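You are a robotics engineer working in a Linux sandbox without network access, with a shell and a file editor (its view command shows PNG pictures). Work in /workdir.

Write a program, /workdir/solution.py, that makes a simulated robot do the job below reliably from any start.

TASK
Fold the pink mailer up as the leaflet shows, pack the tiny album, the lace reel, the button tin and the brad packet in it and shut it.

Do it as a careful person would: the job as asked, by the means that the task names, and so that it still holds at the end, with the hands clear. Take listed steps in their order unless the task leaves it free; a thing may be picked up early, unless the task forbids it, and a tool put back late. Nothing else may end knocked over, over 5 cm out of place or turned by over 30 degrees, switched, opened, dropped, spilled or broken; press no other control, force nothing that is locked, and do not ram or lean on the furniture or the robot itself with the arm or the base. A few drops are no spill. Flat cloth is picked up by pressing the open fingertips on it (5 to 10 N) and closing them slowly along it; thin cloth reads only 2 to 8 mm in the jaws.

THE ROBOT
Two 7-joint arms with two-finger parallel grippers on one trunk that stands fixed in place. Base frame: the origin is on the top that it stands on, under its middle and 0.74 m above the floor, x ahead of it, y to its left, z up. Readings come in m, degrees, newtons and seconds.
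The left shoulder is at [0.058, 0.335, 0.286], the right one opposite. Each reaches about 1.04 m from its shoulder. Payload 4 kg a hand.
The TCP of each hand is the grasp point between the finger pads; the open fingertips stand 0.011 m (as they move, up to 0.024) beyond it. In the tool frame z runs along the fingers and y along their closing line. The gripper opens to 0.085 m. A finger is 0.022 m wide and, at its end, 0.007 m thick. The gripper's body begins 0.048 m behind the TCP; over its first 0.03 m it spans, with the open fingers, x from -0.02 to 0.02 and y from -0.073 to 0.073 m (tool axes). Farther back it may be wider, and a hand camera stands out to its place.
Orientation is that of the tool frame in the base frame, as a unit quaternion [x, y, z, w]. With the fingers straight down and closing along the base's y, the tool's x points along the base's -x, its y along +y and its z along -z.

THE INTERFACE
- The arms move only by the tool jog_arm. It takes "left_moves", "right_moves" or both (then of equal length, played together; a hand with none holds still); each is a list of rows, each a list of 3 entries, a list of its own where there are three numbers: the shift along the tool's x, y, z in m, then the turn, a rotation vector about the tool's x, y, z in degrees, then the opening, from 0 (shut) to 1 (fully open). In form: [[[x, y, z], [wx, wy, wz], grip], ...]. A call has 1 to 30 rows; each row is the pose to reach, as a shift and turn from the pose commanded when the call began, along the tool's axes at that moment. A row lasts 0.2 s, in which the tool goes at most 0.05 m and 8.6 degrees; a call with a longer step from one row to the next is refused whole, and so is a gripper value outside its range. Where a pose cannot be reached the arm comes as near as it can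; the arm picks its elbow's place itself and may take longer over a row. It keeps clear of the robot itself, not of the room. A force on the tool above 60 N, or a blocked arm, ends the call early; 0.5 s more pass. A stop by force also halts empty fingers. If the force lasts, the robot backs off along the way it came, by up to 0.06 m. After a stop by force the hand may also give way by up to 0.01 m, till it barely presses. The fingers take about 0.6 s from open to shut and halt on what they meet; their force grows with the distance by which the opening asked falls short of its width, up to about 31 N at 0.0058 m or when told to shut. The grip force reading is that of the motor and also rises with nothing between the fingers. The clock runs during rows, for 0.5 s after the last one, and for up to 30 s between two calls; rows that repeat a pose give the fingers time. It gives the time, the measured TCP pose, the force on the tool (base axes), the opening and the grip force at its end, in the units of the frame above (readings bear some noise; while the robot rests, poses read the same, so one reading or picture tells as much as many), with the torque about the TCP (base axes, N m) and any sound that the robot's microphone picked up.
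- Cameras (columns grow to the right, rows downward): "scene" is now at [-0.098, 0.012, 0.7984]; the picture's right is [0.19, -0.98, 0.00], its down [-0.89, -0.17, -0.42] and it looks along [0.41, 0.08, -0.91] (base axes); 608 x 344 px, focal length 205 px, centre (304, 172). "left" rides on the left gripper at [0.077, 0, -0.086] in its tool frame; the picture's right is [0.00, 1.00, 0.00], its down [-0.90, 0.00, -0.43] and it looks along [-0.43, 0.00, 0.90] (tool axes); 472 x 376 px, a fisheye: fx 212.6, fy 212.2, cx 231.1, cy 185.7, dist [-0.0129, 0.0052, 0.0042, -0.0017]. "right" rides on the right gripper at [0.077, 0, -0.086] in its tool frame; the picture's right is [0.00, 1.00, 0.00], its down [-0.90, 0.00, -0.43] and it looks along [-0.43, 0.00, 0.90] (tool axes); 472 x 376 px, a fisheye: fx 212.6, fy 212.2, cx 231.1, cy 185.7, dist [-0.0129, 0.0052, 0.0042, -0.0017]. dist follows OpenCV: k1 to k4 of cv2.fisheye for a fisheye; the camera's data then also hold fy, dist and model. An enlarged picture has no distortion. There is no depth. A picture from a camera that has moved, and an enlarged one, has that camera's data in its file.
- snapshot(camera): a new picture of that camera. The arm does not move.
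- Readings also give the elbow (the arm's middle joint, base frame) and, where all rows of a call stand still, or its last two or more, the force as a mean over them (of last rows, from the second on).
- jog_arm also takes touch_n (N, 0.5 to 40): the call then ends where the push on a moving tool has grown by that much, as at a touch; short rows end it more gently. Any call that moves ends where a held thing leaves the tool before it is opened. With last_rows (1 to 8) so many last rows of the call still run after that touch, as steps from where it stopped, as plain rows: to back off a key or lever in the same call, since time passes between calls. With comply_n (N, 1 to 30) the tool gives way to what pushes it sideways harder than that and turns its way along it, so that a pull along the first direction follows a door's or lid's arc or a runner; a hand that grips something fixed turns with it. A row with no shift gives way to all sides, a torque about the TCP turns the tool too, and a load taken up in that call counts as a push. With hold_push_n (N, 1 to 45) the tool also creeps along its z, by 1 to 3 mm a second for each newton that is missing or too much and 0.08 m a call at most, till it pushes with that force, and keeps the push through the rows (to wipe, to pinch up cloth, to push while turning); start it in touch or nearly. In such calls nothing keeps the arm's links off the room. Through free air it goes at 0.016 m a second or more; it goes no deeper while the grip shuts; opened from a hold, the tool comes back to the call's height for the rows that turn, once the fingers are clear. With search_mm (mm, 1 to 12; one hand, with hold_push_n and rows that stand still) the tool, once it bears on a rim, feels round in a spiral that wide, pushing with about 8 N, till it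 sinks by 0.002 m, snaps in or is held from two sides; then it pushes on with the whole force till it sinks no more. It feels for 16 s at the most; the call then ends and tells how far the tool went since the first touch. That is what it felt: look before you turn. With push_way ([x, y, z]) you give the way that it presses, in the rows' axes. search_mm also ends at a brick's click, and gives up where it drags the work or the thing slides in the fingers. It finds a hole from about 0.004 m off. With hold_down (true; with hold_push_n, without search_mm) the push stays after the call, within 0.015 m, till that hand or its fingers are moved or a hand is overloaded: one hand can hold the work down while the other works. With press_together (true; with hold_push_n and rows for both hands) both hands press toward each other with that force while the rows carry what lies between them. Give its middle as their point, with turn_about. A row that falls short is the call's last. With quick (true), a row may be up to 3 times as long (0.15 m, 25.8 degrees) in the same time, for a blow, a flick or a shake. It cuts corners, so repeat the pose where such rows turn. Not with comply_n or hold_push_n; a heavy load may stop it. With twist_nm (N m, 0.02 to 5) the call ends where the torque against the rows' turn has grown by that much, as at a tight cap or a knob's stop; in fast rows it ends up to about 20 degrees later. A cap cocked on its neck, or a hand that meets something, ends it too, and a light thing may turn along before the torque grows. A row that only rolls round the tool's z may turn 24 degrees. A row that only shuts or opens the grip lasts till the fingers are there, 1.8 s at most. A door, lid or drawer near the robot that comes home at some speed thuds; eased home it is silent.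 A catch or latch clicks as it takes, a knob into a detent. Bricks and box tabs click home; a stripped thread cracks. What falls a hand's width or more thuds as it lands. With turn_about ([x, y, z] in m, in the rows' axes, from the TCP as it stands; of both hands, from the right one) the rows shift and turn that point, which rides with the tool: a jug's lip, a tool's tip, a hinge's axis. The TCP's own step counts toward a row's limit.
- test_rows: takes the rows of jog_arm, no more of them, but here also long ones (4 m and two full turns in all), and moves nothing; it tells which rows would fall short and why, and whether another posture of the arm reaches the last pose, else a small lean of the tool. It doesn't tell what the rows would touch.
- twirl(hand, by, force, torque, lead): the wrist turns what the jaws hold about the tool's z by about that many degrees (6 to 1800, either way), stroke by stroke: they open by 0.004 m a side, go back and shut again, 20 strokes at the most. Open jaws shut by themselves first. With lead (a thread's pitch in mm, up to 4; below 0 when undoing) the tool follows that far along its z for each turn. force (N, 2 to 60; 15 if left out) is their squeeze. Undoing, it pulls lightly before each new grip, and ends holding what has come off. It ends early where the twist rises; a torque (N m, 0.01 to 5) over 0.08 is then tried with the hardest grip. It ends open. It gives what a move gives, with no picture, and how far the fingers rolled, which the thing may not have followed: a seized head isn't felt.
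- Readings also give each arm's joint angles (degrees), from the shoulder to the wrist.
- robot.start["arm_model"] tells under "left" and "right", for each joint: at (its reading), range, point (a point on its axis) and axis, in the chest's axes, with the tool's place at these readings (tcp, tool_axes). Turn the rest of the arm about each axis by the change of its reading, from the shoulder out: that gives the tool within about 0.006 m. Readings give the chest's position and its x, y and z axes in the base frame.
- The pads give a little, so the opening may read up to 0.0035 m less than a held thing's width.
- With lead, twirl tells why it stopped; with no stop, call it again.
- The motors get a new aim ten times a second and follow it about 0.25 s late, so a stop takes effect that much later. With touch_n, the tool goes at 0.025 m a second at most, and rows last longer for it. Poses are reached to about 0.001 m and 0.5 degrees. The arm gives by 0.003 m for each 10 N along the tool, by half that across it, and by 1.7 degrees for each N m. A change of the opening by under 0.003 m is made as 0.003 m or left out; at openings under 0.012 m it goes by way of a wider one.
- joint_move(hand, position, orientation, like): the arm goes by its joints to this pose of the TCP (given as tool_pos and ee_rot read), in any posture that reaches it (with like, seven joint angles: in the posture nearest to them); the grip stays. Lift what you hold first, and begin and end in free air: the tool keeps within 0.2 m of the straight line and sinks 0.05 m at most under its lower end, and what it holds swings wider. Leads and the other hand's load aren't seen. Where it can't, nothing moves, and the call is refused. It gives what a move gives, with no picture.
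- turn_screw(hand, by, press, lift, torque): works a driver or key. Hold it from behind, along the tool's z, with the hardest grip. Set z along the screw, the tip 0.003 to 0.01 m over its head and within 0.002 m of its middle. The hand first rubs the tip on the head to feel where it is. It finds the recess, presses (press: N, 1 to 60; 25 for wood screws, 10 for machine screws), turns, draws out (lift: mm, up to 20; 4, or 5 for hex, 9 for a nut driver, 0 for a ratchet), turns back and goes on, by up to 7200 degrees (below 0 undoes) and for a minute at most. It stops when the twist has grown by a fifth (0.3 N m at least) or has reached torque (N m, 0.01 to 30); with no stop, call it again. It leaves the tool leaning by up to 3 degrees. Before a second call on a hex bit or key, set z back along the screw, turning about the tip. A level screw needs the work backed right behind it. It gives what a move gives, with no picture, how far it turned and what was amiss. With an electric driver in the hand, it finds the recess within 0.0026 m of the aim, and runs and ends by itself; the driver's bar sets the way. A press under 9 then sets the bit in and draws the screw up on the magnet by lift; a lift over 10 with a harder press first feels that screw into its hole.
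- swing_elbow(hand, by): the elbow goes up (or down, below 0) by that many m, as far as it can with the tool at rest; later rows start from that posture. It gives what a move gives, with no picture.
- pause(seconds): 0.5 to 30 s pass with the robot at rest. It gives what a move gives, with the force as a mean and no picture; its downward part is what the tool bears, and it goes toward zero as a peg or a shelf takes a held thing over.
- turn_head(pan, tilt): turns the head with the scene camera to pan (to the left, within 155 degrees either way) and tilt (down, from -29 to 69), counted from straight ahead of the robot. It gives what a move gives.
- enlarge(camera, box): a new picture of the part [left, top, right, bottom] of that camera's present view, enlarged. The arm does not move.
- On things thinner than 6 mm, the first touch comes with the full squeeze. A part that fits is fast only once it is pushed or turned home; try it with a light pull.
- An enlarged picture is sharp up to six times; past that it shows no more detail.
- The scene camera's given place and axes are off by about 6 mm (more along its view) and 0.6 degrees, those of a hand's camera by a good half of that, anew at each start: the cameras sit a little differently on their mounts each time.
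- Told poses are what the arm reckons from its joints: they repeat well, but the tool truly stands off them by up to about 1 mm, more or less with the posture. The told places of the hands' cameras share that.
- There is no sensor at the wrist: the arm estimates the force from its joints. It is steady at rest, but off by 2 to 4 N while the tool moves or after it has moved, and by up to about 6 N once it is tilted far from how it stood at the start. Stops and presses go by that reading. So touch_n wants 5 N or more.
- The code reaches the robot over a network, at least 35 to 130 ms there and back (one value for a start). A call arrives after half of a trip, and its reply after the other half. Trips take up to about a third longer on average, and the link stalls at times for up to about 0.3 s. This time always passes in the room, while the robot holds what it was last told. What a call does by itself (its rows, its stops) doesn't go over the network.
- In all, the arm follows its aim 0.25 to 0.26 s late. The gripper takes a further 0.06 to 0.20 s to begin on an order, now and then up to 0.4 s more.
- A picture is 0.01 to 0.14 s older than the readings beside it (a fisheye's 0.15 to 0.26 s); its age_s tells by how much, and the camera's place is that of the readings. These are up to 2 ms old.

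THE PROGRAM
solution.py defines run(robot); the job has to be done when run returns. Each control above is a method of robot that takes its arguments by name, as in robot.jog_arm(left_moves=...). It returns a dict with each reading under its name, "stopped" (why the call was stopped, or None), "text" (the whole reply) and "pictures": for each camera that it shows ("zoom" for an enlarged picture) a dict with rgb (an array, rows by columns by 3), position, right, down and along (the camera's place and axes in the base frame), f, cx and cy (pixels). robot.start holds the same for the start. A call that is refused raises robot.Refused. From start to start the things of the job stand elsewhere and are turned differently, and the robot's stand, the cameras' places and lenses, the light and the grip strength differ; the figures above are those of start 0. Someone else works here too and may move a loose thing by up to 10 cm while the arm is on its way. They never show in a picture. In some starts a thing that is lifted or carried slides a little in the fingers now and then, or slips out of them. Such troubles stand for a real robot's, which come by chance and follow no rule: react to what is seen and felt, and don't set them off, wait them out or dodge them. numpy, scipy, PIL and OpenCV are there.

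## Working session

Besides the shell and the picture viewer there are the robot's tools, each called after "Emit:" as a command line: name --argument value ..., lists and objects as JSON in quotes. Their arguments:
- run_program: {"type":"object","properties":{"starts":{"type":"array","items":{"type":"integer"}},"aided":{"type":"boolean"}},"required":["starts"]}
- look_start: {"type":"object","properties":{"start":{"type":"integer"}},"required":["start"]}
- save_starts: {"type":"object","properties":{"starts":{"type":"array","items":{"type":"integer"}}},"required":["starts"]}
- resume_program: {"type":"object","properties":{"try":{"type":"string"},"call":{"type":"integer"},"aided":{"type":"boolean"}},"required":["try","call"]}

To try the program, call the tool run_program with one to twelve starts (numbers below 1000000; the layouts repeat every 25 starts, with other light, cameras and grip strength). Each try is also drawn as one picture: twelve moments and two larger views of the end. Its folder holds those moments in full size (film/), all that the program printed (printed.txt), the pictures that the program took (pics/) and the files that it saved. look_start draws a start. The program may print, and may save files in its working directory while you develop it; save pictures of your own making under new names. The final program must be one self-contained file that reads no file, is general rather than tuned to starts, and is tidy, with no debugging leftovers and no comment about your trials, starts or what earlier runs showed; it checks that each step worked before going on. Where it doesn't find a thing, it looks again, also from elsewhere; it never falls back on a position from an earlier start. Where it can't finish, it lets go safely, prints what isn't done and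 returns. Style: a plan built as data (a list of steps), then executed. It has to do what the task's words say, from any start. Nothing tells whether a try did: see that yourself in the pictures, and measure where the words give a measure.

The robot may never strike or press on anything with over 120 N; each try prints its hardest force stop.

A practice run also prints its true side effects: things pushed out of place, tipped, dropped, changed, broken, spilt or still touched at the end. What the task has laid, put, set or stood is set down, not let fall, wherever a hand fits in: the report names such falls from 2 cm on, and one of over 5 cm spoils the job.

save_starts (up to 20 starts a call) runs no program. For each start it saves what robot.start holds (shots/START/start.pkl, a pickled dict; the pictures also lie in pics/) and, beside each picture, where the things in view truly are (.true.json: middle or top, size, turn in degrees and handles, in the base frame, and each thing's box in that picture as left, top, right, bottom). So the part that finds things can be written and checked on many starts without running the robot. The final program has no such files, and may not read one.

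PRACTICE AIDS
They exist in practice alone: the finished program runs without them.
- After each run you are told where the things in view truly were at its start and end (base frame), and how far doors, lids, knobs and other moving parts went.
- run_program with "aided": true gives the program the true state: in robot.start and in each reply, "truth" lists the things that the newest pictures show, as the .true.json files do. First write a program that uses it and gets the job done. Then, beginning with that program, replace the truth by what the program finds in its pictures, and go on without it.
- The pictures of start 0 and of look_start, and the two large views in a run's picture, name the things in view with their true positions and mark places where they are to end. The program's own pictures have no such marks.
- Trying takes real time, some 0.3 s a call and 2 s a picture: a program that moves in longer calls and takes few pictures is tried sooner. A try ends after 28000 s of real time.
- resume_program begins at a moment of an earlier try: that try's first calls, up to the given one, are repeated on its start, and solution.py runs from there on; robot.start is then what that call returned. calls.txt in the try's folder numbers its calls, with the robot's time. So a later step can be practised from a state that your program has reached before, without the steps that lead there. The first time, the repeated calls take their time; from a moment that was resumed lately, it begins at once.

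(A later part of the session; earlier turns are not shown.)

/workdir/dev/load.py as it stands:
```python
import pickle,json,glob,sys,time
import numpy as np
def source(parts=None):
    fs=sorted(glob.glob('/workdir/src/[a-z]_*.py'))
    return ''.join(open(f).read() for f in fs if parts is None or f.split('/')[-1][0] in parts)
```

```bash
cd /workdir; ls; wc -l src/*; ls dev; cat dev/dryall.sh; cat dev/build.py
```

```text
dev
geo.py
montage.py
pics
rect.py
runs
sheet.py
shots
solution.py
src
start0
tops.py
   159 src/a_basics.py
   119 src/b_arm.py
    84 src/c_mailer.py
   385 src/d_vision.py
   118 src/e_goods.py
   311 src/f_strokes.py
   325 src/g_planner.py
   152 src/h_hands.py
   147 src/h_zeyes.py
   440 src/i_job.py
  2240 total
aid.py
build.py
clear.py
core.py
dbg.py
drop.py
dryall.sh
e1.py
e10.py
e11.py
e12.py
e13.py
e14.py
e15.py
e16.py
e17.py
e18.py
e19.py
e2.py
e20.py
e3.py
e4.py
e5.py
e6.py
e7.py
e8.py
e9.py
expo.py
expo2.py
fake.py
kin.py
lib0.py
load.py
logs.py
sub.py
t104.py
t23.py
tcol.py
tcol2.py
tfly.py
tgoods.py
tgoods2.py
thook.py
thook2.py
tleaf.py
tlid.py
tsurvey.py
ttrack.py
x1.py
x2.py
export OMP_NUM_THREADS=1 OPENBLAS_NUM_THREADS=1
python3 dev/fake.py 0 1 2 3 4 5 6 7 8 9 10 11 > /tmp/f1.txt 2>&1 &
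python3 dev/fake.py 12 13 14 15 16 17 18 19 20 21 22 24 > /tmp/f2.txt 2>&1; wait
cat /tmp/f1.txt /tmp/f2.txt | python3 -c "
import sys,re
t=sys.stdin.read().replace('\n  DRAG',' |')
bad=[]
for l in t.split('\n'):
    if '!!' in l: m=re.findall(r'(?:self|other|box) (-?\d+)',l); bad.append(l.split()[1][0]+l.split()[2][0]+'/'.join(m)); continue
    l=re.sub(r' \w+:[LR](2\d|[3-9]\d|1\d\d)(/(2\d|[3-9]\d|1\d\d))?(?= |$)','.',l).replace(', ',',').replace(' -> ','>').replace(' room ',' r')
    print(l,'!!' if bad else '',' '.join(bad[:4])); bad=[]
"
# python3 dev/build.py [truth|vision [stop|-] [run-prefix call]]
exec(open('/workdir/dev/load.py').read())
import os
s=source(); A=sys.argv[1:]
if A:
    res=glob.glob(f'/workdir/runs/{A[2]}*/**/state_{A[3]}.pkl',recursive=True)[0] if len(A)>2 else None
    s+=f"\nMODE={A[0]!r}; STOP={A[1] if len(A)>1 and A[1]!='-' else None!r}; RESUME={res!r}; VERB={os.environ.get('V')!r}; CHUNK={os.environ.get('C',4)}; SET={os.environ.get('SET',{})}; CALL={os.environ.get('N')}; MAX_TRIES={os.environ.get('T',2)}\n"+open('/workdir/dev/aid.py').read()
compile(s,'s','exec'); open('/workdir/solution.py','w').write(s); print(len(s.split('\n')),'lines')
```

```bash
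cd /workdir; cat src/i_job.py
```

```text
# ---------------------------------------------------------------- the job

MAX_TRIES = 5


class Hitch(Exception):
    """A step was broken off and may be tried again."""


class Job:
    def __init__(self, robot):
        self.hands = Hands(robot)
        self.eyes = Eyes(self.hands)
        self.angles, self.goods, self.costs, self.played, self.passed = dict(FLAT), {}, {}, {}, set()
        self.place = self.table = self.planner = self.holding = self.carrying = self.leaflet_home = None
        self.first, self.plan = -1, make_plan(-1)

    # ---- the course of the job

    def find_blank(self):
        """The flat mailer's rough place, or None; the head looks in several ways."""
        for posture, pan in ((PARKED, -8), (TUCKED, -30), (TUCKED, 20), (TUCKED, -8)):
            self.stand_back(posture)
            self.hands.call("turn_head", pan=pan, tilt=62)
            if (place := self.eyes.find_blank()) is not None:
                return place
        return None

    def map_table(self, place):
        self.table = Table(self.eyes.snap("scene"), place, self.hands.bumps, self.table.leaflet if self.leaflet_home is not None else None)
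        self.planner = Planner(self.table, self.eyes.overview.eye, self.goods, self.leaflet_home)

    def survey(self):
        """Finds the mailer, sets the cameras right by it, maps the table and plans where to work."""
        self.place = self.find_blank()
        if self.place is None and self.set_leaflet_aside():
            self.place = self.find_blank()
        if self.place is None:
            raise GiveUp("the flat mailer is not to be seen lying clear")
        self.map_table(self.place)
        self.place = self.eyes.calibrate(self.place, self.view_from)
        self.map_table(self.place)
        for name in PLAINEST_FIRST:
            self.locate(name)
        middle = np.mean([spot.place for spot in self.goods.values()], 0) - self.place
        self.first = 1 if np.cross(self.table.out, UP) @ middle > 0 else -1
        self.plan = make_plan(self.first)
        self.look_ahead()

    def look_ahead(self):
        self.costs.update(self.planner.look_ahead([s for s in self.plan if not self.done(s)], self.options, self.angles))

    def done(self, step):
        if step.good:
            return step.good in self.goods and self.goods[step.good].packed
        if step.needed and step.name not in self.played:
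            return False
        if all(self.angles[panel] >= least - step.slack * (step.name in self.passed) for panel, least in step.least.items()):
            self.passed.add(step.name)
            return True
        return False

    def work(self):
        """Does the first step that isn't done, until there is none. A good that others hem in waits for them."""
        tries = dict.fromkeys((step.name for step in self.plan), 0)
        while step := next((s for s in self.plan if not self.done(s) and (s.needed or tries[s.name] < 1)), None):
            if step.good:
                step = next((s for s in self.plan if s.good and not self.done(s) and self.options(s, self.angles)), step)
            tries[step.name] += 1
            if tries[step.name] > MAX_TRIES:
                raise GiveUp(f"could not {step.name}")
            try:
                choice = self.settle(step)
                if step.good:
                    self.pack(step)
                else:
                    self.fold(step, choice)
            except Hitch as hitch:
                print(f"{step.name}: {hitch}")
                self.let_go()
                self.look()

    def stand_back(self, posture=PARKED):
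        """Lets go and parks both arms; one that reaches across goes first."""
        self.let_go()
        for hand in sorted(HANDS, key=lambda hand: self.hands.aim[hand].p[1] * SHOULDER[hand][1]):
            self.park(hand, posture)

    # ---- getting about

    def scenery(self):
        """A function that tells how far points are from all that is known to be there."""
        if self.table is None:
            return lambda points: np.inf
        goods = [spot.place * vec(1, 1, 0) + 25 * UP for spot in self.goods.values()]
        tree = cKDTree([*carry(0 * X if self.place is None else self.place, cloud(self.angles)), *goods])
        return lambda points: np.minimum(tree.query(points)[0], self.table.headroom(points) - 8)

    def make_way(self, hand, postures):
        """Parks or tucks the other arm if it is near these postures, unless it holds the mailer."""
        def apart(joints):
            return gaps(arm_balls(hand, np.array(postures)), ARM_RADII, arm_balls(other, joints), ARM_RADII).min()

        other = OTHER[hand]
        if not (self.holding and self.holding.hand == other) and apart(self.hands.joints(other)) < 40:
            parked, tucked = (apart(berth(other, posture, self.table)) for posture in (PARKED, TUCKED))
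            self.park(other, PARKED if parked > min(50, tucked) else TUCKED)

    def fly(self, hand, pose, joints, later=()):
        """Brings a hand to a pose in free air; the other one makes way for the flight and for the later postures."""
        self.make_way(hand, [*np.linspace(self.hands.joints(hand), joints, 8)[1:], *later])
        if not self.hands.fly(hand, pose, joints, self.scenery()):
            raise Hitch(f"the {hand} hand did not get there")
        if not self.carrying and abs(pose.gap - self.hands.aim[hand].gap) > 1:
            self.hands.grip(hand, pose.gap)

    def park(self, hand, posture=PARKED):
        joints = np.r_[berth(hand, posture, self.table)[:6], np.clip(self.hands.joints(hand)[6], -150, 150)]
        if abs(self.hands.joints(hand) - joints).max() > 8:
            places, _, R = chain(hand, joints)
            self.hands.fly(hand, Pose(places[7], R, 0), joints, self.scenery())

    def view_from(self, hand, pose):
        """Brings a hand's camera to a pose and tells whether it could; parks the hand if there is none."""
        if pose is None:
            return self.park(hand)
        postures = postures_for(hand, pose)
        rooms = np.minimum(self_room(hand, postures), self.table.arm_room(arm_balls(hand, postures)) - 25).clip(max=40)
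        best = (rooms - posture_unease(postures)).argmax()
        return rooms[best] > 10 and self.hands.fly(hand, pose, postures[best], self.scenery())

    def play(self, hand, moves):
        """Plays a stroke at the mailer's place. If it is stopped, the hand goes back the way it came."""
        trail = []
        for move in moves:
            path = [pose.at(self.place) for pose in move.poses]
            trail += path
            why = self.hands.bear_down(hand, path, move.press) if move.press else self.hands.go(hand, path, move.step)
            if why:
                reached = min(range(len(trail) - len(path), len(trail)), key=lambda i: norm(trail[i].p - self.hands.aim[hand].p))
                self.hands.go(hand, trail[:max(reached, 1)][::-1], 25)
                raise Hitch(why)
            if move.dwell:
                self.hands.call("pause", seconds=move.dwell)

    # ---- looking

    def look(self, step=None):
        """Finds the mailer anew and measures what a step has folded; returns how far it has moved."""
        before, watched = self.place, list(step.leaves) if step else []
        for hand in HANDS:
            if step and not (self.holding and self.holding.hand == hand) and self.eyes.hides(hand, self.place, self.angles, watched):
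                self.park(hand)
        seen = self.eyes.track(self.place, self.angles, step)
        if seen is None:
            self.stand_back(TUCKED)
            seen = self.eyes.track(self.place, self.angles, step)
        if seen is None:
            raise GiveUp("the mailer is not to be seen as it should be")
        self.place, self.angles = seen
        if step and "lid" in step.least and self.angles["lid"] > 20 and self.holding:
            self.angles["lid"] = self.eyes.lid_from_side(self.holding.hand, *seen)
        return Planner.distance(before, self.place)

    def locate(self, name):
        """Finds a good anew: where it was; then anywhere, with the arms out of the way; then with the hands' cameras."""
        def cameras():
            if not known:
                yield "scene"
            for posture in (TUCKED, SWUNG_IN) if in_sight else ():
                self.stand_back(posture)
                yield "scene"
            middle = known.place if known else np.mean([spot.place for spot in self.goods.values()] or [self.place], 0)
            self.stand_back()
            for hand in sorted(HANDS, key=lambda hand: norm((middle - SHOULDER[hand])[:2])):
                yield from (hand for pose in lookouts(hand, middle, 580, 310) if self.view_from(hand, pose))
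                self.park(hand)

        known, mailer = self.goods.get(name), (self.place, self.angles)
        in_sight = not known or known.packed or self.planner.sight_room(*mailer, known.place) > 0
        spot = known and in_sight and self.eyes.check_good(name, known, self.table, mailer, "scene")
        searches = (self.eyes.find_good(name, self.goods, self.table, mailer, camera) for camera in cameras())
        spot = spot or next(filter(None, searches), None)
        if spot:
            self.goods[name] = spot
            if known and not spot.packed and norm((spot.place - known.place)[:2]) > 20:
                self.look_ahead()
        elif not (known and known.packed):
            raise GiveUp(f"the {name} is not to be seen")

    # ---- holding and dragging

    def let_go(self):
        if self.carrying:
            self.set_down(*self.carrying)
        if self.holding:
            hand, self.holding = self.holding.hand, None
            self.hands.resync(hand)
            path = [self.hands.aim[hand].shifted(UP * z) for z in (12, 50, 105)]
            self.make_way(hand, follow(hand, self.hands.joints(hand)[None], path)[0])
            self.hands.go(hand, path)

    def hold(self, choice):
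        """Has the other hand hold the mailer down."""
        hand = OTHER[choice.hand]
        self.let_go()
        self.fly(hand, choice.holder.at(self.place).shifted(UP * HOLDER_HEIGHTS[0]), choice.holder_track[0], choice.holder_track)
        if self.look() > 25:
            raise Hitch("the mailer has been moved")
        low = choice.holder.at(self.place)
        self.holding = Hold(hand, choice.holder, choice.holder_track[-1])
        if self.hands.go(hand, [low.shifted(UP * z) for z in HOLDER_HEIGHTS]) is None:
            self.hands.bear_down(hand, [low] * 4, 25 if low.gap else 33, stay=True)
        if self.hands.load(hand) < 15 or self.look() > 12 or not self.holding:
            self.let_go()
            raise Hitch("the hold on the mailer did not take")

    def options(self, step, angles):
        return [(way, hand) for way in step.ways for hand in HANDS
                if way.suits(angles) and (not step.good or self.pickups(step.good, way, hand))]

    def settle(self, step):
        """Drags the mailer until it lies where the step can be done; returns how to do it."""
        options, (total, rest) = self.options(step, self.angles), self.costs[step.name]
        for drags in range(5):
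            choice, here = self.planner.choose(self.place, options, self.holding), np.inf
            if choice:
                estimate = self.planner.step_cost(self.place[None], step, options, self.angles)[0]
                here = choice.cost + min(estimate + rest[self.planner.nearest(self.place)], total.min() + 6)
            if here < total.min() + DRAG_COST + 0.4 or drags > (2 if choice else 3):
                break
            if self.angles["front wall"] >= 70 and (route := self.planner.route(self.place, self.angles, total, options, here - 0.3)):
                self.drag(*route)
            elif (self.angles["front wall"] < 70 and not (choice and choice.room > 6)
                  and (slide := self.planner.slide(self.place, self.angles, step, options))):
                self.slide(slide)
            else:
                break
        if choice is None:
            raise GiveUp(f"no place was found from which to {step.name}")
        return choice

    def drag(self, pinch, places, choice):
        """Pinches the front wall and slides the mailer through these places."""
        hand = choice.hand
        grip, wide, over = (pinch_front_wall(*pinch, gap).shifted(UP * z) for gap, z in ((0, 1), (42, 0), (42, 75)))
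        self.let_go()
        if abs(self.hands.joints(OTHER[hand]) - berth(OTHER[hand], TUCKED, self.table))[:6].max() > 8:
            self.park(OTHER[hand])
        self.fly(hand, over.at(self.place), choice.joints, choice.track)
        if self.look() > 25:
            raise Hitch("the mailer has been moved")
        self.play(hand, [Move([over, wide] + [grip] * 5)])
        why = "the front wall is not in the fingers"
        if 1 < self.hands.width(hand) < 8:
            why = self.hands.go(hand, [grip.at(place) for place in places], 22)
        end = self.hands.aim[hand]
        self.hands.go(hand, [end.opened(36)] * 4 + [end.opened(36).shifted(UP * 75)])
        yaw = heading(end.R[:, 1]) - heading(grip.R[:, 1])
        self.place = (end.p - carry(UP * yaw, grip.p)) * vec(1, 1, 0) + UP * yaw
        self.look()
        if why:
            raise Hitch(why)

    def slide(self, choice):
        """Presses on the mailer's floor and slides it along the table."""
        hand, (over, *path, end) = choice.hand, choice.way.poses
        self.stand_back(TUCKED)
        self.fly(hand, over, choice.joints, choice.track)
        if self.look() > 25:
            raise Hitch("the mailer has been moved")
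        self.hands.go(hand, [path[0].shifted(UP * 12), path[0]])
        self.hands.bear_down(hand, path[:1] * 4 + path, 12)
        self.hands.go(hand, [end])
        self.park(hand)
        self.look()

    # ---- the leaflet

    def set_leaflet_aside(self):
        """Lifts the leaflet away if it stands on the mailer or hides it; tells whether it did."""
        mailer = search_mailer(self.eyes.snap("scene"), FLAT)
        self.map_table(mailer)
        home = self.table.leaflet
        if home is None or norm((home - mailer)[:2]) > 450:
            return False
        with self.table.without_leaflet():
            aside = self.planner.leaflet_berth(home, mailer)
        if aside is not None:
            self.carry_leaflet(aside)
            self.leaflet_home = home
        return aside is not None

    def put_leaflet_back(self):
        if self.leaflet_home is None:
            return
        points = cloud(self.angles)
        if self.place is not None and easel_room(self.leaflet_home, carry(self.place, points[points[:, 2] > 8])).min(initial=99) < 10:
            raise GiveUp("the mailer lies where the leaflet stood")
        self.carry_leaflet(self.leaflet_home)
        self.leaflet_home = None

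    def carry_leaflet(self, goal):
        start = self.table.leaflet
        with self.table.without_leaflet():
            choice = self.planner.leaflet_carry(start, goal)
        hand, (over, down, _, above, there, _) = choice.hand, choice.way.poses
        self.stand_back(TUCKED)
        self.fly(hand, over, choice.joints, choice.track)
        for _ in range(MAX_TRIES):
            if not self.hands.go(hand, [down], 12, touch_n=8):
                self.hands.grip(hand, 0)
                self.hands.go(hand, [over.opened(0)], 12)
            if 0.3 < self.hands.width(hand) < 8:
                break
            self.hands.go(hand, [over])
        else:
            raise GiveUp("the leaflet could not be lifted")
        self.hands.go(hand, [above.opened(0)], 15)
        self.set_down(hand, above, there)
        self.table.leaflet = goal

    # ---- the steps

    def fold(self, step, choice):
        tried = self.played.get(step.name, [])
        if tried:
            others = [(way, hand) for way, hand in self.options(step, self.angles) if (id(way), hand) not in tried and not way.last_resort]
            other = self.planner.choose(self.place, others)
            choice = other if other and other.room > 8 else choice
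        if choice.holder:
            self.hold(choice)
        choice = self.planner.rehearse(self.place, choice.way, choice.hand, beside=self.hands.joints(OTHER[choice.hand]))
        self.fly(choice.hand, choice.way.poses[0].at(self.place), choice.joints)
        if self.holding and self.hands.load(self.holding.hand) < 15:
            raise Hitch("the hold on the mailer is lost")
        self.played[step.name] = tried + [(id(choice.way), choice.hand)]
        try:
            self.play(choice.hand, choice.way.moves)
        finally:
            self.look(step)

    def pickups(self, name, way, hand):
        """The grips on a good, where it lies, that suit this way of setting it in; the roomiest first."""
        good, spot = GOODS[name], self.goods[name]
        camera, lean = way.grip
        grip = set_in((0, 0), camera * Y, lean, min(good.width + 16, FULL_GAP)).shifted(UP * (spot.floor - CARD))
        places = spot.place + UP * np.arange(0, 360, 15 if good.round else 180)[:, None]
        room = self.planner.arms_at(hand, places, [grip, grip.shifted(UP * CARRY_HEIGHT)])[0].min(-1)
        fingers = carry(places, grid([-grip.gap / 2 - 5, grip.gap / 2 + 5], [-9, 9], [0]).reshape(-1, 3))
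        for other in (g for g in self.goods if g != name):
            room = np.minimum(room, 4 * GOODS[other].distance(uncarry(self.goods[other].place, fingers)).min(-1))
        return [(room[i], places[i], grip) for i in np.argsort(-room) if room[i] > 0]

    def pack(self, step):
        name, good = step.good, GOODS[step.good]
        self.let_go()
        self.locate(name)
        if self.done(step) or not self.options(step, self.angles):
            return
        self.settle(step)
        setting, picking = self.choose_grips(step)
        hand, (gate, above, slot) = setting.hand, setting.way.poses
        self.pick_up(name, picking)
        try:
            self.fly(hand, gate.at(self.place), setting.joints, setting.track)
            self.look()
            self.hands.go(hand, [gate.opened(0).at(self.place)], 25)
            if self.carrying and self.hands.width(hand) > good.width - 8:
                self.set_down(hand, above.at(self.place), slot.at(self.place))
                self.hands.go(hand, [gate.at(self.place)])
                self.goods[name] = Spot(carry(self.place, vec(*good.slot, 0)) + UP * self.place[2], CARD, True)
        finally:
            if self.hands.width(hand) < good.width - 8:
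                self.carrying = None
            self.let_go()
        self.park(hand)
        self.look()
        self.locate(name)

    def pick_up(self, name, picking):
        """Goes over a good, makes sure that it is still there, and lifts it."""
        good, hand, (over, down) = GOODS[name], picking.hand, picking.way.poses
        self.fly(hand, over.at(picking.place), picking.joints, picking.track)
        before, spot = self.goods[name], None
        for camera in (hand, "scene"):
            spot = spot or self.eyes.check_good(name, before, self.table, (self.place, self.angles), camera)
        moved = spot and np.r_[(spot.place - before.place)[:2], wrap(2 * (spot.place - before.place)[2]) / 2 * (not good.round)]
        if spot is None or Planner.distance(moved, 0 * X) > 15:
            self.park(hand)
            raise Hitch(f"the {name} has been moved")
        over, down = (pose.at(picking.place + moved) for pose in (over, down))
        self.hands.go(hand, [over, down.shifted(UP * 30)])
        self.hands.go(hand, [down], 12, touch_n=12)
        self.hands.grip(hand, 0)
        self.carrying = (hand, over, down)
        if abs(self.hands.width(hand) - good.width + 1.5) < 5:
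            self.hands.go(hand, [over.opened(0)], 25)
        if abs(self.hands.width(hand) - good.width + 1.5) > 5:
            self.carrying = None
            self.hands.grip(hand, down.gap)
            self.hands.go(hand, [over])
            self.park(hand)
            raise Hitch(f"the {name} is not in the fingers")

    def set_down(self, hand, over, down):
        """Lowers what a hand carries till it touches, opens to the gap of these poses and rises again."""
        self.carrying = None
        self.hands.go(hand, [over.opened(0), down.opened(0).shifted(UP * 34)], 25)
        self.hands.go(hand, [down.opened(0).shifted(UP * -3)], 8, touch_n=8)
        self.hands.grip(hand, down.gap)
        self.hands.go(hand, [over], 30)

    def choose_grips(self, step):
        """How to set a good in and how to pick it up for that."""
        best, mailer = (-np.inf,), cKDTree(carry(self.place, cloud(self.angles)))
        for way, hand in self.options(step, self.angles):
            setting = self.planner.rehearse(self.place, way, hand)
            for room, place, grip in self.pickups(step.good, way, hand)[:24:2 if GOODS[step.good].round else 1]:
                picking = self.planner.rehearse(place, Way([Move([grip.shifted(UP * CARRY_HEIGHT), grip])]), hand)
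                fingers = carry(place, grip.p + np.outer([-1, 1], grip.R[:, 1] * (grip.gap / 2 + 8)))
                clear = min((mailer.query(arm_balls(hand, picking.track))[0] - ARM_RADII).min(), mailer.query(fingers)[0].min() - 16)
                score = min(setting.room, picking.room, room, 2 * clear, 30) - abs(setting.joints - picking.joints).max() / 15
                best = max(best, (score, setting, picking), key=lambda found: found[0])
        if len(best) == 1:
            raise Hitch(f"the {step.good} is out of reach from here")
        return best[1:]


def run(robot):
    job = Job(robot)
    for stages in ((job.survey, job.work), (job.put_leaflet_back,), (job.stand_back,)):
        try:
            for stage in stages:
                stage()
        except (GiveUp, Hitch, robot.Refused) as trouble:
            print(f"Stopped: {trouble}.")
    left = [step.name for step in job.plan if step.needed and not job.done(step)]
    left += ["put the leaflet back"] * (job.leaflet_home is not None)
    print("Not done: " + "; ".join(left) if left else "The mailer is folded, packed and shut.")
```

```bash
cd /workdir; cat src/e_goods.py src/h_zeyes.py
```

```text
# ---------------------------------------------------------------- the goods

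GRIP_HEIGHT, CARRY_HEIGHT, PLATTER = 9.0, 82.0, 4.0


@dataclass
class Good:
    """Its size across the grip, along it and up; its slot in the mailer; and the grips (camera side, lean) that fit there.

    `tint` tells from log colours, relative to the table's, how much a pixel is like its top, without the `spine` if it has one.
    """
    width: float
    length: float
    height: float
    round: bool
    slot: tuple
    grips: tuple
    tint: callable
    spine: float = 0.0

    def distance(self, points):
        """How far points of its own frame lie outside it, seen from above."""
        if self.round:
            return norm(points[..., :2]) - self.width / 2
        beyond = abs(points[..., :2]) - vec(self.width, self.length) / 2
        return norm(np.maximum(beyond, 0)) + np.minimum(beyond.max(-1), 0)

    def rim(self):
        """Points round its coloured part, with their outward directions."""
        if self.round:
            out = toward(np.arange(0, 360, 9))
            return out * self.width / 2, out
        points, out = rim_of(np.array(both_halves([(self.width, self.spine - self.length), (self.width, self.length - self.spine)])) / 2, 5)
        return points[norm(out) > 0], out[norm(out) > 0]


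@dataclass
class Spot:
    """Where a good lies: its place, the height of what it lies on, and whether that is the mailer's floor."""
    place: np.ndarray
    floor: float
    packed: bool = False


BACK_ROW, FRONT_ROW = ((-1, 14), (-1, 30)), ((-1, 6), (1, 10))
GOODS = {
    "tiny album": Good(70, 54, 20, False, (26, 29), BACK_ROW, lambda r, g, b: np.clip((r - g - 0.55) / 0.35, 0, 1), spine=7),
    "lace reel": Good(46, 46, 19, True, (-36, -26), FRONT_ROW, lambda r, g, b: np.minimum(r, b) / 0.15),
    "button tin": Good(44, 44, 19, True, (36, -26), FRONT_ROW, lambda r, g, b: np.clip((b - r) / 0.15, -1, 2)),
    "brad packet": Good(36, 52, 18, False, (-43, 29), BACK_ROW,
                        lambda r, g, b: np.clip((g - np.maximum(r, b) + 0.05) / 0.2, 0, 1) * np.exp(g + 1.7)),
}
PLAINEST_FIRST = ("tiny album", "brad packet", "button tin", "lace reel")


def likeness(picture, good, table):
    return good.tint(*cv2.split(np.log(picture.rgb / table.white).astype(np.float32)))


def spot_good(picture, good, table, taken, trail):
    """A few places on the table where a patch of a good's size and colour stands out.

    They are clear of the places that are taken, and near those of the trail if there is one.
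    """
    cells = plane(span(-100, 860, 4), span(-800, 800, 4), PLATTER + good.height)
    pixels = picture.pixels(cells)
    like, clear = sample(likeness(picture, good, table), pixels), sample(picture.clear, pixels) > 0.5
    inside = ndimage.gaussian_filter(like, 3)
    ring = np.round(toward(np.arange(0, 360, 22.5))[:, :2] * (np.hypot(good.width, good.length * (not good.round)) / 2 + 7) / 4)
    steps = np.sort([np.clip(inside - np.roll(like, shift, (0, 1)), -1, 1) for shift in ring.astype(int)], 0)
    score = ndimage.gaussian_filter(steps[1:9].mean(0) + np.clip(inside, 0, 2) / 6, 1.5)
    score *= ndimage.binary_erosion(clear, iterations=3) & (table.inside(cells) > 0) & (norm(cells) > 140)
    if trail is not None:
        score *= norm((cells[:, :, None] - trail)[..., :2]).min(-1) < 200
    elif taken:
        score *= np.interp(norm(cells - np.mean(taken, 0) * vec(1, 1, 0)), [150, 600], [1, 0.4])
    found = list(taken)
    for _ in range(4):
        for place in found:
            score[norm((cells - place)[..., :2]) < 36] = -1
        if score.max() > 0:
            found.append(cells.reshape(-1, 3)[score.argmax()] * vec(1, 1, 0))
    return found[len(taken):]


def fit_good(picture, good, table, spot, mailer, may_flip):
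    """Fits a good's outline near a spot; returns its place, or None if it isn't there.

    `mailer` is (place, angles). A spine lies at the good's +y end; which end that is may be decided anew.
    """
    like, (rim, out) = likeness(picture, good, table), good.rim()
    top = UP * (spot.floor + good.height)
    eye = uncarry(mailer[0], picture.eye)
    walls = [name for name, beyond in (("front wall", -eye[1]), ("left outer wall", -eye[0]), ("right outer wall", eye[0])) if beyond > 80]
    free = picture.clear * (1 - spot.packed * cv2.dilate(cover(picture, *mailer, walls), np.ones((15, 15))))

    def contrast(places, widths):
        points, normals = carry(places, rim + top), carry(places * UP, out)
        steps = [sample(like, picture.pixels(points - normals * d)) - sample(like, picture.pixels(points + normals * d)) for d in widths]
        shown = sample(free, picture.pixels(points)) > 0.5
        return np.sum(np.clip(steps, -1, 1).mean(0) * shown, -1) / np.maximum(shown.sum(-1), 0.4 * len(rim))

    place = spot.place
    for reach, step, swing, widths in ((24, 4, 90, (3, 7)), (4, 1.5, 8, (1.5, 4)), (1.5, 0.5, 2, (1, 2.5))):
        yaws = [0] if good.round else span(-swing, swing, 2.5 * step)
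        places = place + grid(span(-reach, reach, step), span(-reach, reach, step), yaws).reshape(-1, 3)
        place = places[contrast(places, widths).argmax()]
    face = picture.pixels(carry(place, rim * 0.6 + top))
    if contrast(place[None], (2.5, 4))[0] < 0.55 or np.sum(sample(picture.card * free, face)) > 0.5 * np.sum(sample(free, face)):
        return None
    if good.spine and may_flip:
        strips = picture.pixels(carry(place, plane(span(-25, 25, 2), vec(-1, 1) * good.length / 2) + top))
        red, blue = (np.log(np.median(sample(picture.rgb[..., k], strips), 0) / table.white[k] + 0.01) for k in (0, 2))
        unlike = abs(blue - red + 0.12) + 0.6 * abs(red + 1)
        place[2] = wrap(place[2] + 180 * (unlike[0] < unlike[1]))
    return place + toward(place[2] + 90) * good.spine / 2


# ---------------------------------------------------------------- looking

def loose_panels(angles):
    """The panels that can still turn: a side that has latched is fixed, with its ears and the walls that they hang on."""
    fixed = [side for side in SIDES.values() if angles[side + " outer wall"] > 84 and angles[side + " wall top"] > 65]
    fixed += ["front", "back"] * bool(fixed) + ["floor"]
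    return [name for name in PANELS if "wing" in name or name.split()[0] not in fixed]


def guesses_for(angles, step):
    """The angles as a step should leave them, as it may leave them, and as they were."""
    return [{**angles, **outcome} for outcome in ([step.leaves, *step.mishaps, {}] if step else [{}])]


def lookouts(hand, point, farthest, height):
    """Poses from which a hand's camera looks down on a point of the table, turned both ways."""
    line = (point - SHOULDER[hand]) * vec(1, 1, 0)
    ahead, across = unit(line), np.cross(UP, unit(line))
    spot = SHOULDER[hand] * vec(1, 1, 0) + ahead * np.clip(norm(line), 380, farthest) + UP * height
    return [tool(spot + across * side, across * way, FULL_GAP, ahead * -8) for side, way in ((100, 1), (-100, 1), (0, -1))]


class Eyes:
    """Takes the pictures and keeps the cameras' mount errors and colour gains."""

    def __init__(self, hands):
        self.hands, self.overview, self.gains = hands, None, {}
        self.mounts = {camera: np.zeros(6) for camera in ("scene",) + HANDS}

    def picture(self, data, camera):
        balls = np.concatenate([self.hands.balls(), TRUNK_BALLS[:7], *BASE_BALLS.values()])
        if camera not in self.gains:
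            self.gains[camera] = Picture(data, self.mounts[camera], balls).gains()
        return Picture(data, self.mounts[camera], balls, self.gains[camera])

    def snap(self, camera):
        picture = self.picture(self.hands.call("snapshot", camera=camera)["pictures"][camera], camera)
        if camera == "scene":
            self.overview = picture
        return picture

    def zoom(self, points, margin):
        """An enlarged picture, from the head, of these points and so much round them."""
        view = self.overview
        size, pixels = vec(*view.pink.shape[::-1]), view.pixels(points, self.mounts["scene"])
        low, high = pixels.min(0), pixels.max(0)
        half = size * min(np.max(((high - low) / 2 + margin * view.scale(points.mean(0))) / size), 0.5)
        middle = np.clip((low + high) / 2, half, size - half)
        box = [int(v) for v in np.r_[middle - half, middle + half]]
        return self.picture(self.hands.call("enlarge", camera="scene", box=box)["pictures"]["zoom"], "scene")

    def home_in(self, place, angles):
        """The mailer's rough place, within a hand's width of this one."""
        return search_mailer(self.zoom(carry(place, outline_cloud(angles)), 110), angles, place)

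    def sightings(self, angles):
        """Rough places at which the mailer may lie: in the whole view, then in parts that are exposed for the table alone."""
        yield self.home_in(search_mailer(self.snap("scene"), angles), angles)
        for y in (-150, 150, -450):
            yield self.home_in(search_mailer(self.zoom(vec(220, y, 0)[None], 290), angles), angles)

    def find_blank(self):
        """The flat mailer's rough place, or None."""
        for place in self.sightings(FLAT):
            picture = self.zoom(carry(place, outline_cloud(FLAT)), 40)
            place = refine(picture, place, FLAT, {}, (22, 14, 8))[0]
            outline = Outline(picture, place, FLAT, 8)
            if outline.share() > 0.75 and outline.found.sum() > 100:
                return place
        return None

    def calibrate(self, place, view_from):
        """Looks at the flat mailer from the head and with the hands' cameras, turned both ways; returns its place."""
        def look(cameras):
            rough = looks[-1][0] if looks else place
            pictures = {c: self.zoom(carry(rough, outline_cloud(FLAT)), 40) if c == "scene" else self.snap(c) for c in cameras}
            looks.append((search_mailer(pictures["scene"], FLAT, rough), pictures))

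        looks = []
        for hand in HANDS:
            for pose in lookouts(hand, carry(place, vec(0, 20, 0)), 500, 270):
                if view_from(hand, pose):
                    look(("scene", hand))
            view_from(hand, None)
        look(("scene",))
        self.mounts, place = fit_mounts(looks, list(self.mounts))
        return place

    def hides(self, hand, place, angles, panels):
        """Whether an arm hides much of these panels, or of the floor, from the head."""
        balls, eye = self.hands.balls([hand]), self.overview.eye
        for name in panels + ["floor"]:
            rays = unit(carry(place, cloud(angles, [name])) - eye)
            if np.mean((norm(np.cross(rays[:, None], balls[:, :3] - eye)) < balls[:, 3] + 10).any(1)) > 0.15:
                return True
        return False

    def track(self, place, angles, step=None):
        """The mailer's place and angles, or None. It is looked for where it was, then near there, then anywhere."""
        def leads():
            yield place, loose_panels(angles)
            near = self.home_in(place, guesses[0])
            yield near, loose_panels(angles)
            yield near, list(PANELS)[1:]
            yield from ((far, loose_panels(angles)) for far in self.sightings(guesses[0]) if abs(wrap(far - place)[2]) < 75)

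        guesses, watched = guesses_for(angles, step), list(step.least) if step else []
        for rough, loose in leads():
            picture = self.zoom(carry(rough, np.concatenate([outline_cloud(guess) for guess in guesses])), 30)
            seen = fit_mailer(picture, rough, guesses, loose, watched)
            outline = Outline(picture, *seen, 3)
            if outline.share() > 0.8 and outline.found.sum() > 40 and Planner.distance(rough, seen[0]) < 30:
                return seen
        return None

    def lid_from_side(self, hand, place, angles):
        """The angle of a lid that leans over the mailer, which the head can't tell: where its far edge meets the pink."""
        picture = self.snap(hand)
        far = -np.sign(uncarry(place, picture.eye)[0]) * X
        for lid in range(20, 93, 2):
            edge = [on_lid(lid - 2, back) + far * x for back in (4, 10, 16, 22, 35, 50) for x in (86, 92)]
            if sample(picture.card, picture.pixels(carry(place, edge))).mean() > 0.8:
                return lid
        return angles["lid"]

    def check_good(self, name, spot, table, mailer, camera):
        """Where a good lies, if that is near this spot; else None."""
        good, middle = GOODS[name], spot.place * vec(1, 1, 0)
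        picture = self.zoom(middle[None] + UP * good.height, 85) if camera == "scene" else self.snap(camera)
        if camera == "scene":
            round_it = picture.pixels(middle + toward(np.arange(0, 360, 10)) * (good.length / 2 + 16))
            packed = all(abs(uncarry(mailer[0], middle)[:2]) < (100, 62))
            spot = Spot(spot.place, CARD if packed else PLATTER * (np.mean(sample(picture.warm, round_it) > table.woody) > 0.3), packed)
        place = fit_good(picture, good, table, spot, mailer, camera == "scene")
        return None if place is None else Spot(place, spot.floor, spot.packed)

    def find_good(self, name, known, table, mailer, camera):
        """Where a good lies, or None. It is looked for where it was, then round there and on the way to the mailer."""
        spot = self.check_good(name, known[name], table, mailer, camera) if name in known else None
        if spot is None:
            taken = [known[other].place for other in known if other != name]
            trail = np.linspace(known[name].place, mailer[0], 6) if name in known else None
            for place in spot_good(self.snap(camera), GOODS[name], table, taken, trail):
                spot = spot or self.check_good(name, Spot(place, PLATTER), table, mailer, camera)
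        return spot
```

```bash
cd /workdir; cat src/a_basics.py src/h_hands.py; cat dev/drop.py
```

```text
"""Folds the pink mailer, packs the four goods into it and shuts it.

Lengths are in mm and angles in degrees, except at the robot's interface. The mailer's own frame has its
origin under the middle of its floor, x along the front wall, y toward the lid and z up.
"""
import contextlib
import functools
import itertools
from dataclasses import dataclass, field

import cv2
import numpy as np
from scipy import ndimage, sparse
from scipy.sparse.csgraph import dijkstra
from scipy.spatial import cKDTree
from scipy.spatial.transform import Rotation

X, Y, UP = np.eye(3)
SIDES = {-1: "left", 1: "right"}


class GiveUp(Exception):
    """The job cannot be finished; the text says why."""


# ---------------------------------------------------------------- geometry

def vec(*parts):
    return np.array(parts, float)


def norm(v):
    return np.sqrt(np.einsum("...i,...i", v, v))


def unit(v):
    return v / np.maximum(norm(v), 1e-9)[..., None]


def sin(a):
    return np.sin(np.radians(a))


def cos(a):
    return np.cos(np.radians(a))


def heading(v):
    return np.degrees(np.arctan2(v[..., 1], v[..., 0]))


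def toward(a):
    return np.stack([cos(a), sin(a), 0 * np.asarray(a)], -1)


def wrap(a):
    return (a + 180) % 360 - 180


def turn(axis, angle):
    return Rotation.from_rotvec(unit(axis) * np.radians(angle)).as_matrix()


def span(a, b, step):
    """Values from a to b, both included, at most one step apart."""
    return np.linspace(a, b, int(np.ceil(abs(b - a) / step)) + 1)


def grid(*axes):
    return np.stack(np.meshgrid(*axes, indexing="ij"), -1)


def plane(xs, ys, z=0.0):
    return grid(xs, ys, [z])[:, :, 0]


def flat_points(points):
    return np.c_[points, np.zeros(len(points))]


def arc(hinge, out, angle, radius):
    """A point of a flap that lay along `out` and has risen by this angle."""
    return hinge + radius * (out * cos(angle) + UP * sin(angle))


def carry(place, points):
    """Points of a thing in the base frame; its place is (x, y, yaw), or an array of such."""
    place, points = np.asarray(place, float), np.asarray(points, float)
    x, y, yaw = (place[..., i].reshape(place.shape[:-1] + (1,) * (points.ndim - 1)) for i in range(3))
    c, s = cos(yaw), sin(yaw)
    u, v = points[..., 0], points[..., 1]
    return np.stack([x + c * u - s * v, y + s * u + c * v, points[..., 2] + 0 * x], -1)


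def uncarry(place, points):
    return (points - place * vec(1, 1, 0)) @ turn(UP, place[2])


def finger_reach(gap):
    """How far the fingertips stand beyond the TCP."""
    return 24.0 - 0.935 * (56.9 - np.sqrt(57.1 ** 2 - (gap / 2 - 4.9) ** 2))


@dataclass
class Pose:
    """A hand's TCP, its axes and the gap between its fingers."""
    p: np.ndarray
    R: np.ndarray
    gap: float

    def shifted(self, d):
        return Pose(self.p + d, self.R, self.gap)

    def opened(self, gap):
        return Pose(self.p, self.R, gap)

    def at(self, place):
        return Pose(carry(place, self.p), turn(UP, place[2]) @ self.R, self.gap)

    @property
    def tip(self):
        return self.p + self.R[:, 2] * finger_reach(self.gap)


def aimed(tip, fingers, camera, gap=0.0):
    """The pose with the fingertips' middle at tip, the fingers along one way and the camera toward another."""
    z = unit(fingers)
    x = unit(camera - z * (camera @ z))
    return Pose(tip - z * finger_reach(gap), np.column_stack([x, np.cross(z, x), z]), gap)


def tool(tip, camera, gap=0.0, lean=0 * X, pad=None, back=0.0):
    """A hand that points down, with its body leaning toward `lean` by the angle that is its length.

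    With `pad`, the point given is not the middle but on the finger that lies that way: on its pad, or `back` behind it.
    """
    tilt = turn(np.cross(UP, lean), norm(lean))
    pose = aimed(np.asarray(tip, float), tilt @ -UP, tilt @ camera, gap)
    if pad is None:
        return pose
    return pose.shifted(-pose.R[:, 1] * np.sign(pose.R[:, 1] @ pad) * (gap / 2 + back))


def touching(pose, normal):
    """Draws shut fingers back from a surface through their tips' middle, till they just touch it."""
    return pose.shifted(normal * (abs(normal @ pose.R[:, :2]) @ (11, 8)))


def rows_through(start, path, step=48.0):
    """Poses along a path that are near enough to each other for one row each."""
    rows = []
    for a, b in zip([start] + path, path):
        swing = Rotation.from_matrix(a.R.T @ b.R).as_rotvec()
        n = max(1, int(np.ceil(max(norm(b.p - a.p) / step, np.degrees(norm(swing)) / 8.0) - 1e-6)))
        rows += [Pose(a.p + (b.p - a.p) * t, a.R @ Rotation.from_rotvec(swing * t).as_matrix(), b.gap)
                 for t in np.arange(1, n + 1) / n]
    return rows


# ---------------------------------------------------------------- moving

CLEARANCE = 50.0
RISKY = 3000.0      # a flight that costs more is worth a wider search for detours


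class Hands:
    """Moves the hands through poses of the base frame."""

    def __init__(self, robot):
        self.robot, self.now, self.bumps = robot, robot.start, []
        self.aim = {hand: self.measured(hand) for hand in HANDS}

    def call(self, name, **args):
        reply = getattr(self.robot, name)(**args)
        if "left_tool_pos" in reply:
            self.now = reply
        return reply

    def measured(self, hand):
        return Pose(1000 * np.array(self.now[hand + "_tool_pos"]), Rotation.from_quat(self.now[hand + "_ee_rot"]).as_matrix(),
                    min(FULL_GAP, self.width(hand)))

    def width(self, hand):
        return 1000 * self.now[hand + "_width"]

    def load(self, hand):
        """How hard the hand bears down."""
        return self.now[hand + "_ft_force"][2]

    def joints(self, hand):
        return np.array(self.now[hand + "_joint angles"])

    def balls(self, hands=HANDS):
        return np.concatenate([np.c_[arm_balls(hand, self.joints(hand)), ARM_RADII] for hand in hands])

    def resync(self, hand):
        self.aim[hand] = self.measured(hand).opened(self.aim[hand].gap)

    def go(self, hand, path, step=48.0, **options):
        """Jogs along a path; returns why it stopped short, or None."""
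        rows, restarts = rows_through(self.aim[hand], path, step), 0
        while rows:
            start, part, rows = self.aim[hand], rows[:30], rows[30:]
            moves = [[(start.R.T @ (pose.p - start.p) / 1000).tolist(),
                      np.degrees(Rotation.from_matrix(start.R.T @ pose.R).as_rotvec()).tolist(),
                      float(np.clip(pose.gap / FULL_GAP, 0, 1))] for pose in part]
            reply = self.call("jog_arm", **{hand + "_moves": moves}, **options)
            self.aim[hand] = part[-1]
            why = reply["stopped"] or next((key for key in reply if key.startswith(hand + " hand out of reach")), None)
            if why:
                self.resync(hand)
                restarts += 1
                if "left the tool" not in why or restarts > 2 + len(path):
                    return why
                # Card that springs off the fingers reads as a lost grip; the stroke goes on from that row.
                row = int(why.split()[3])
                rows = rows_through(self.aim[hand], part[row - 1:] + rows, step)
        return None

    def grip(self, hand, gap):
        self.go(hand, [self.aim[hand].opened(gap)])

    def bear_down(self, hand, path, force, stay=False):
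        """Presses down with a hand that is nearly in touch, and keeps doing so if it is to stay."""
        self.go(hand, path, hold_push_n=force, hold_down=stay, push_way=(path[0].R.T @ -UP).tolist())

    def shy_from(self, hand, other):
        """Draws away from the other arm's balls if they are too near for the robot to plan a move."""
        lines = arm_balls(hand, self.joints(hand))[:, None] - other
        apart = norm(lines) - ARM_RADII[:, None] - ARM_RADII
        if apart.min() < 18:
            away = unit(lines.reshape(-1, 3)[apart.argmin()] * vec(1, 1, 0))
            self.go(hand, [self.aim[hand].shifted(away * (30 - apart.min()) + UP * 10)])

    def stops_near(self, hand, joints):
        """Postures higher up, farther out and parked, by way of which an arm can get to or from this one."""
        places, _, R = chain(hand, joints)
        here, stops = Pose(places[7], R, 0), [np.r_[PARKED[:6], joints[6]]]
        for way in (UP, unit(vec(0.2, SHOULDER[hand][1] / 330, 0.7))):
            stops += list(follow(hand, joints[None], [here.shifted(way * d) for d in (50, 100, 150, 200, 250, 300)])[0, 1::2])
        return [q for q in stops if self_room(hand, q) > 0]

    def fly(self, hand, goal, joints, scenery):
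        """Goes by the joints to a pose in this posture, round the other arm and wide of the scenery.

        scenery tells how far points are from it. Only near the flight's ends may the hand come closer than CLEARANCE.
        """
        def clearance(balls):
            return (np.minimum(scenery(balls), balls[..., 2]) - radii).min(-1)

        def cost(a, b):
            track = a + (b - a) * span(0, 1, 3 / max(abs(b - a).max(), 8))[:, None]
            balls = arm_balls(hand, track)
            wanted = np.minimum((at_ends + norm(balls[:, None, 0] - ends[:, 0]) / 3).min(1), CLEARANCE)
            room = np.minimum(self_room(hand, track) + 12, gaps(balls, radii, other, ARM_RADII))
            risk = np.exp(np.minimum(np.maximum(wanted - clearance(balls), 16 - room) / 5, 12))
            return 150 + norm(np.diff(balls, axis=0)).max(-1) @ (1 + np.maximum(risk[1:], risk[:-1]))

        def routes(stops):
            costs = np.array([[cost(a, b) if i < j else 0 for j, b in enumerate(stops)] for i, a in enumerate(stops)])
            return dijkstra(costs, directed=False, indices=1, return_predecessors=True)

        other = arm_balls(OTHER[hand], self.joints(OTHER[hand]))
        self.shy_from(hand, other)
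        start, radii = self.joints(hand), np.r_[ARM_RADII[0] + self.width(hand) / 2, ARM_RADII[1:]]
        ends = arm_balls(hand, np.array([start, joints]))
        at_ends = clearance(ends)
        stops = [start, joints] + self.stops_near(hand, start) + self.stops_near(hand, joints)
        spent, came_from = routes(stops)
        if spent[0] > RISKY:
            detours = np.linspace(start, joints, 300) + np.random.default_rng(0).normal(0, 16, (300, 7))
            stops += sorted(detours[self_room(hand, detours) > 20], key=lambda q: cost(start, q) + cost(q, joints))[:8]
            spent, came_from = routes(stops)
        at = 0
        while at != 1:
            at = came_from[at]
            if not self.hop(hand, stops[at], goal if at == 1 else None):
                return False
        return True

    def hop(self, hand, joints, pose=None, halvings=3):
        """Goes straight by the joints; in halves where the tool would swing wide or the robot refuses."""
        start = self.joints(hand)
        places, _, R = chain(hand, start + (joints - start) * np.linspace(0, 1, 20)[:, None])
        tcp, pose = places[:, 7], pose or Pose(places[-1, 7], R[-1], 0)
        line = tcp[0] + (tcp[-1] - tcp[0]) * np.linspace(0, 1, 20)[:, None]
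        if norm(tcp[:, None] - line).min(1).max() < 175 and tcp[:, 2].min() > min(tcp[0, 2], tcp[-1, 2]) - 35:
            with contextlib.suppress(self.robot.Refused):
                return self.joint_move(hand, joints, pose)
        return (halvings > 0 and self.hop(hand, (start + joints) / 2, None, halvings - 1)
                and self.hop(hand, joints, pose, halvings - 1))

    def joint_move(self, hand, joints, pose):
        """Tells whether the hand arrived. One that loses its load stays; one that runs into something notes where, and goes back."""
        def attempt(joints, pose):
            reply = self.call("joint_move", hand=hand, position=(pose.p / 1000).tolist(), like=joints.tolist(),
                              orientation=Rotation.from_matrix(pose.R).as_quat().tolist())
            arrived = not reply["stopped"] and norm(self.measured(hand).p - pose.p) < 8
            self.aim[hand] = (pose if arrived else self.measured(hand)).opened(self.aim[hand].gap)
            return arrived

        back = self.joints(hand), self.measured(hand)
        if attempt(joints, pose):
            return True
        if "left the tool" in (self.now["stopped"] or ""):
            return False
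        here = self.measured(hand)
        self.bumps.append(here.p - here.R[:, 2] * 70 + unit(pose.p - here.p) * 75)
        with contextlib.suppress(self.robot.Refused):
            attempt(*back)
        return False

# emulated slips: DROPS = list of (good, fraction of the carry flight | 'gate' | 'above' | 'lift')
_fly0, _sd = Job.fly, Job.set_down
def _due(self, kinds):
    return DROPS and self.carrying and DROPS[0][0] in self._step and isinstance(DROPS[0][1], kinds)
def _drop(self, hand):
    print('   DROP', DROPS.pop(0), self.hands.measured(hand).p.round(), uncarry(self.place, self.hands.measured(hand).p).round())
    self.hands.grip(hand, min(85, self.hands.width(hand) + 14)); self.hands.call('pause', seconds=1); self.hands.grip(hand, 0)
def fly(self, hand, pose, joints, later=()):
    if _due(self, float):
        a = self.hands.measured(hand); t = DROPS[0][1]
        self.hands.go(hand, [a.opened(0).shifted(UP * 40), Pose(a.p + (pose.p - a.p) * t + UP * 40, a.R, 0)])
        _drop(self, hand); raise Hitch('emulated')
    if _due(self, tuple):
        self.hands.go(hand, [self.hands.aim[hand].shifted(vec(*DROPS[0][1]))]); _drop(self, hand); raise Hitch('emulated')
    _fly0(self, hand, pose, joints, later)
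    if _due(self, list):
        self.hands.go(hand, [self.hands.aim[hand].shifted(turn(UP, self.place[2]) @ vec(*DROPS[0][1]))]); _drop(self, hand)
Job.fly = fly
```

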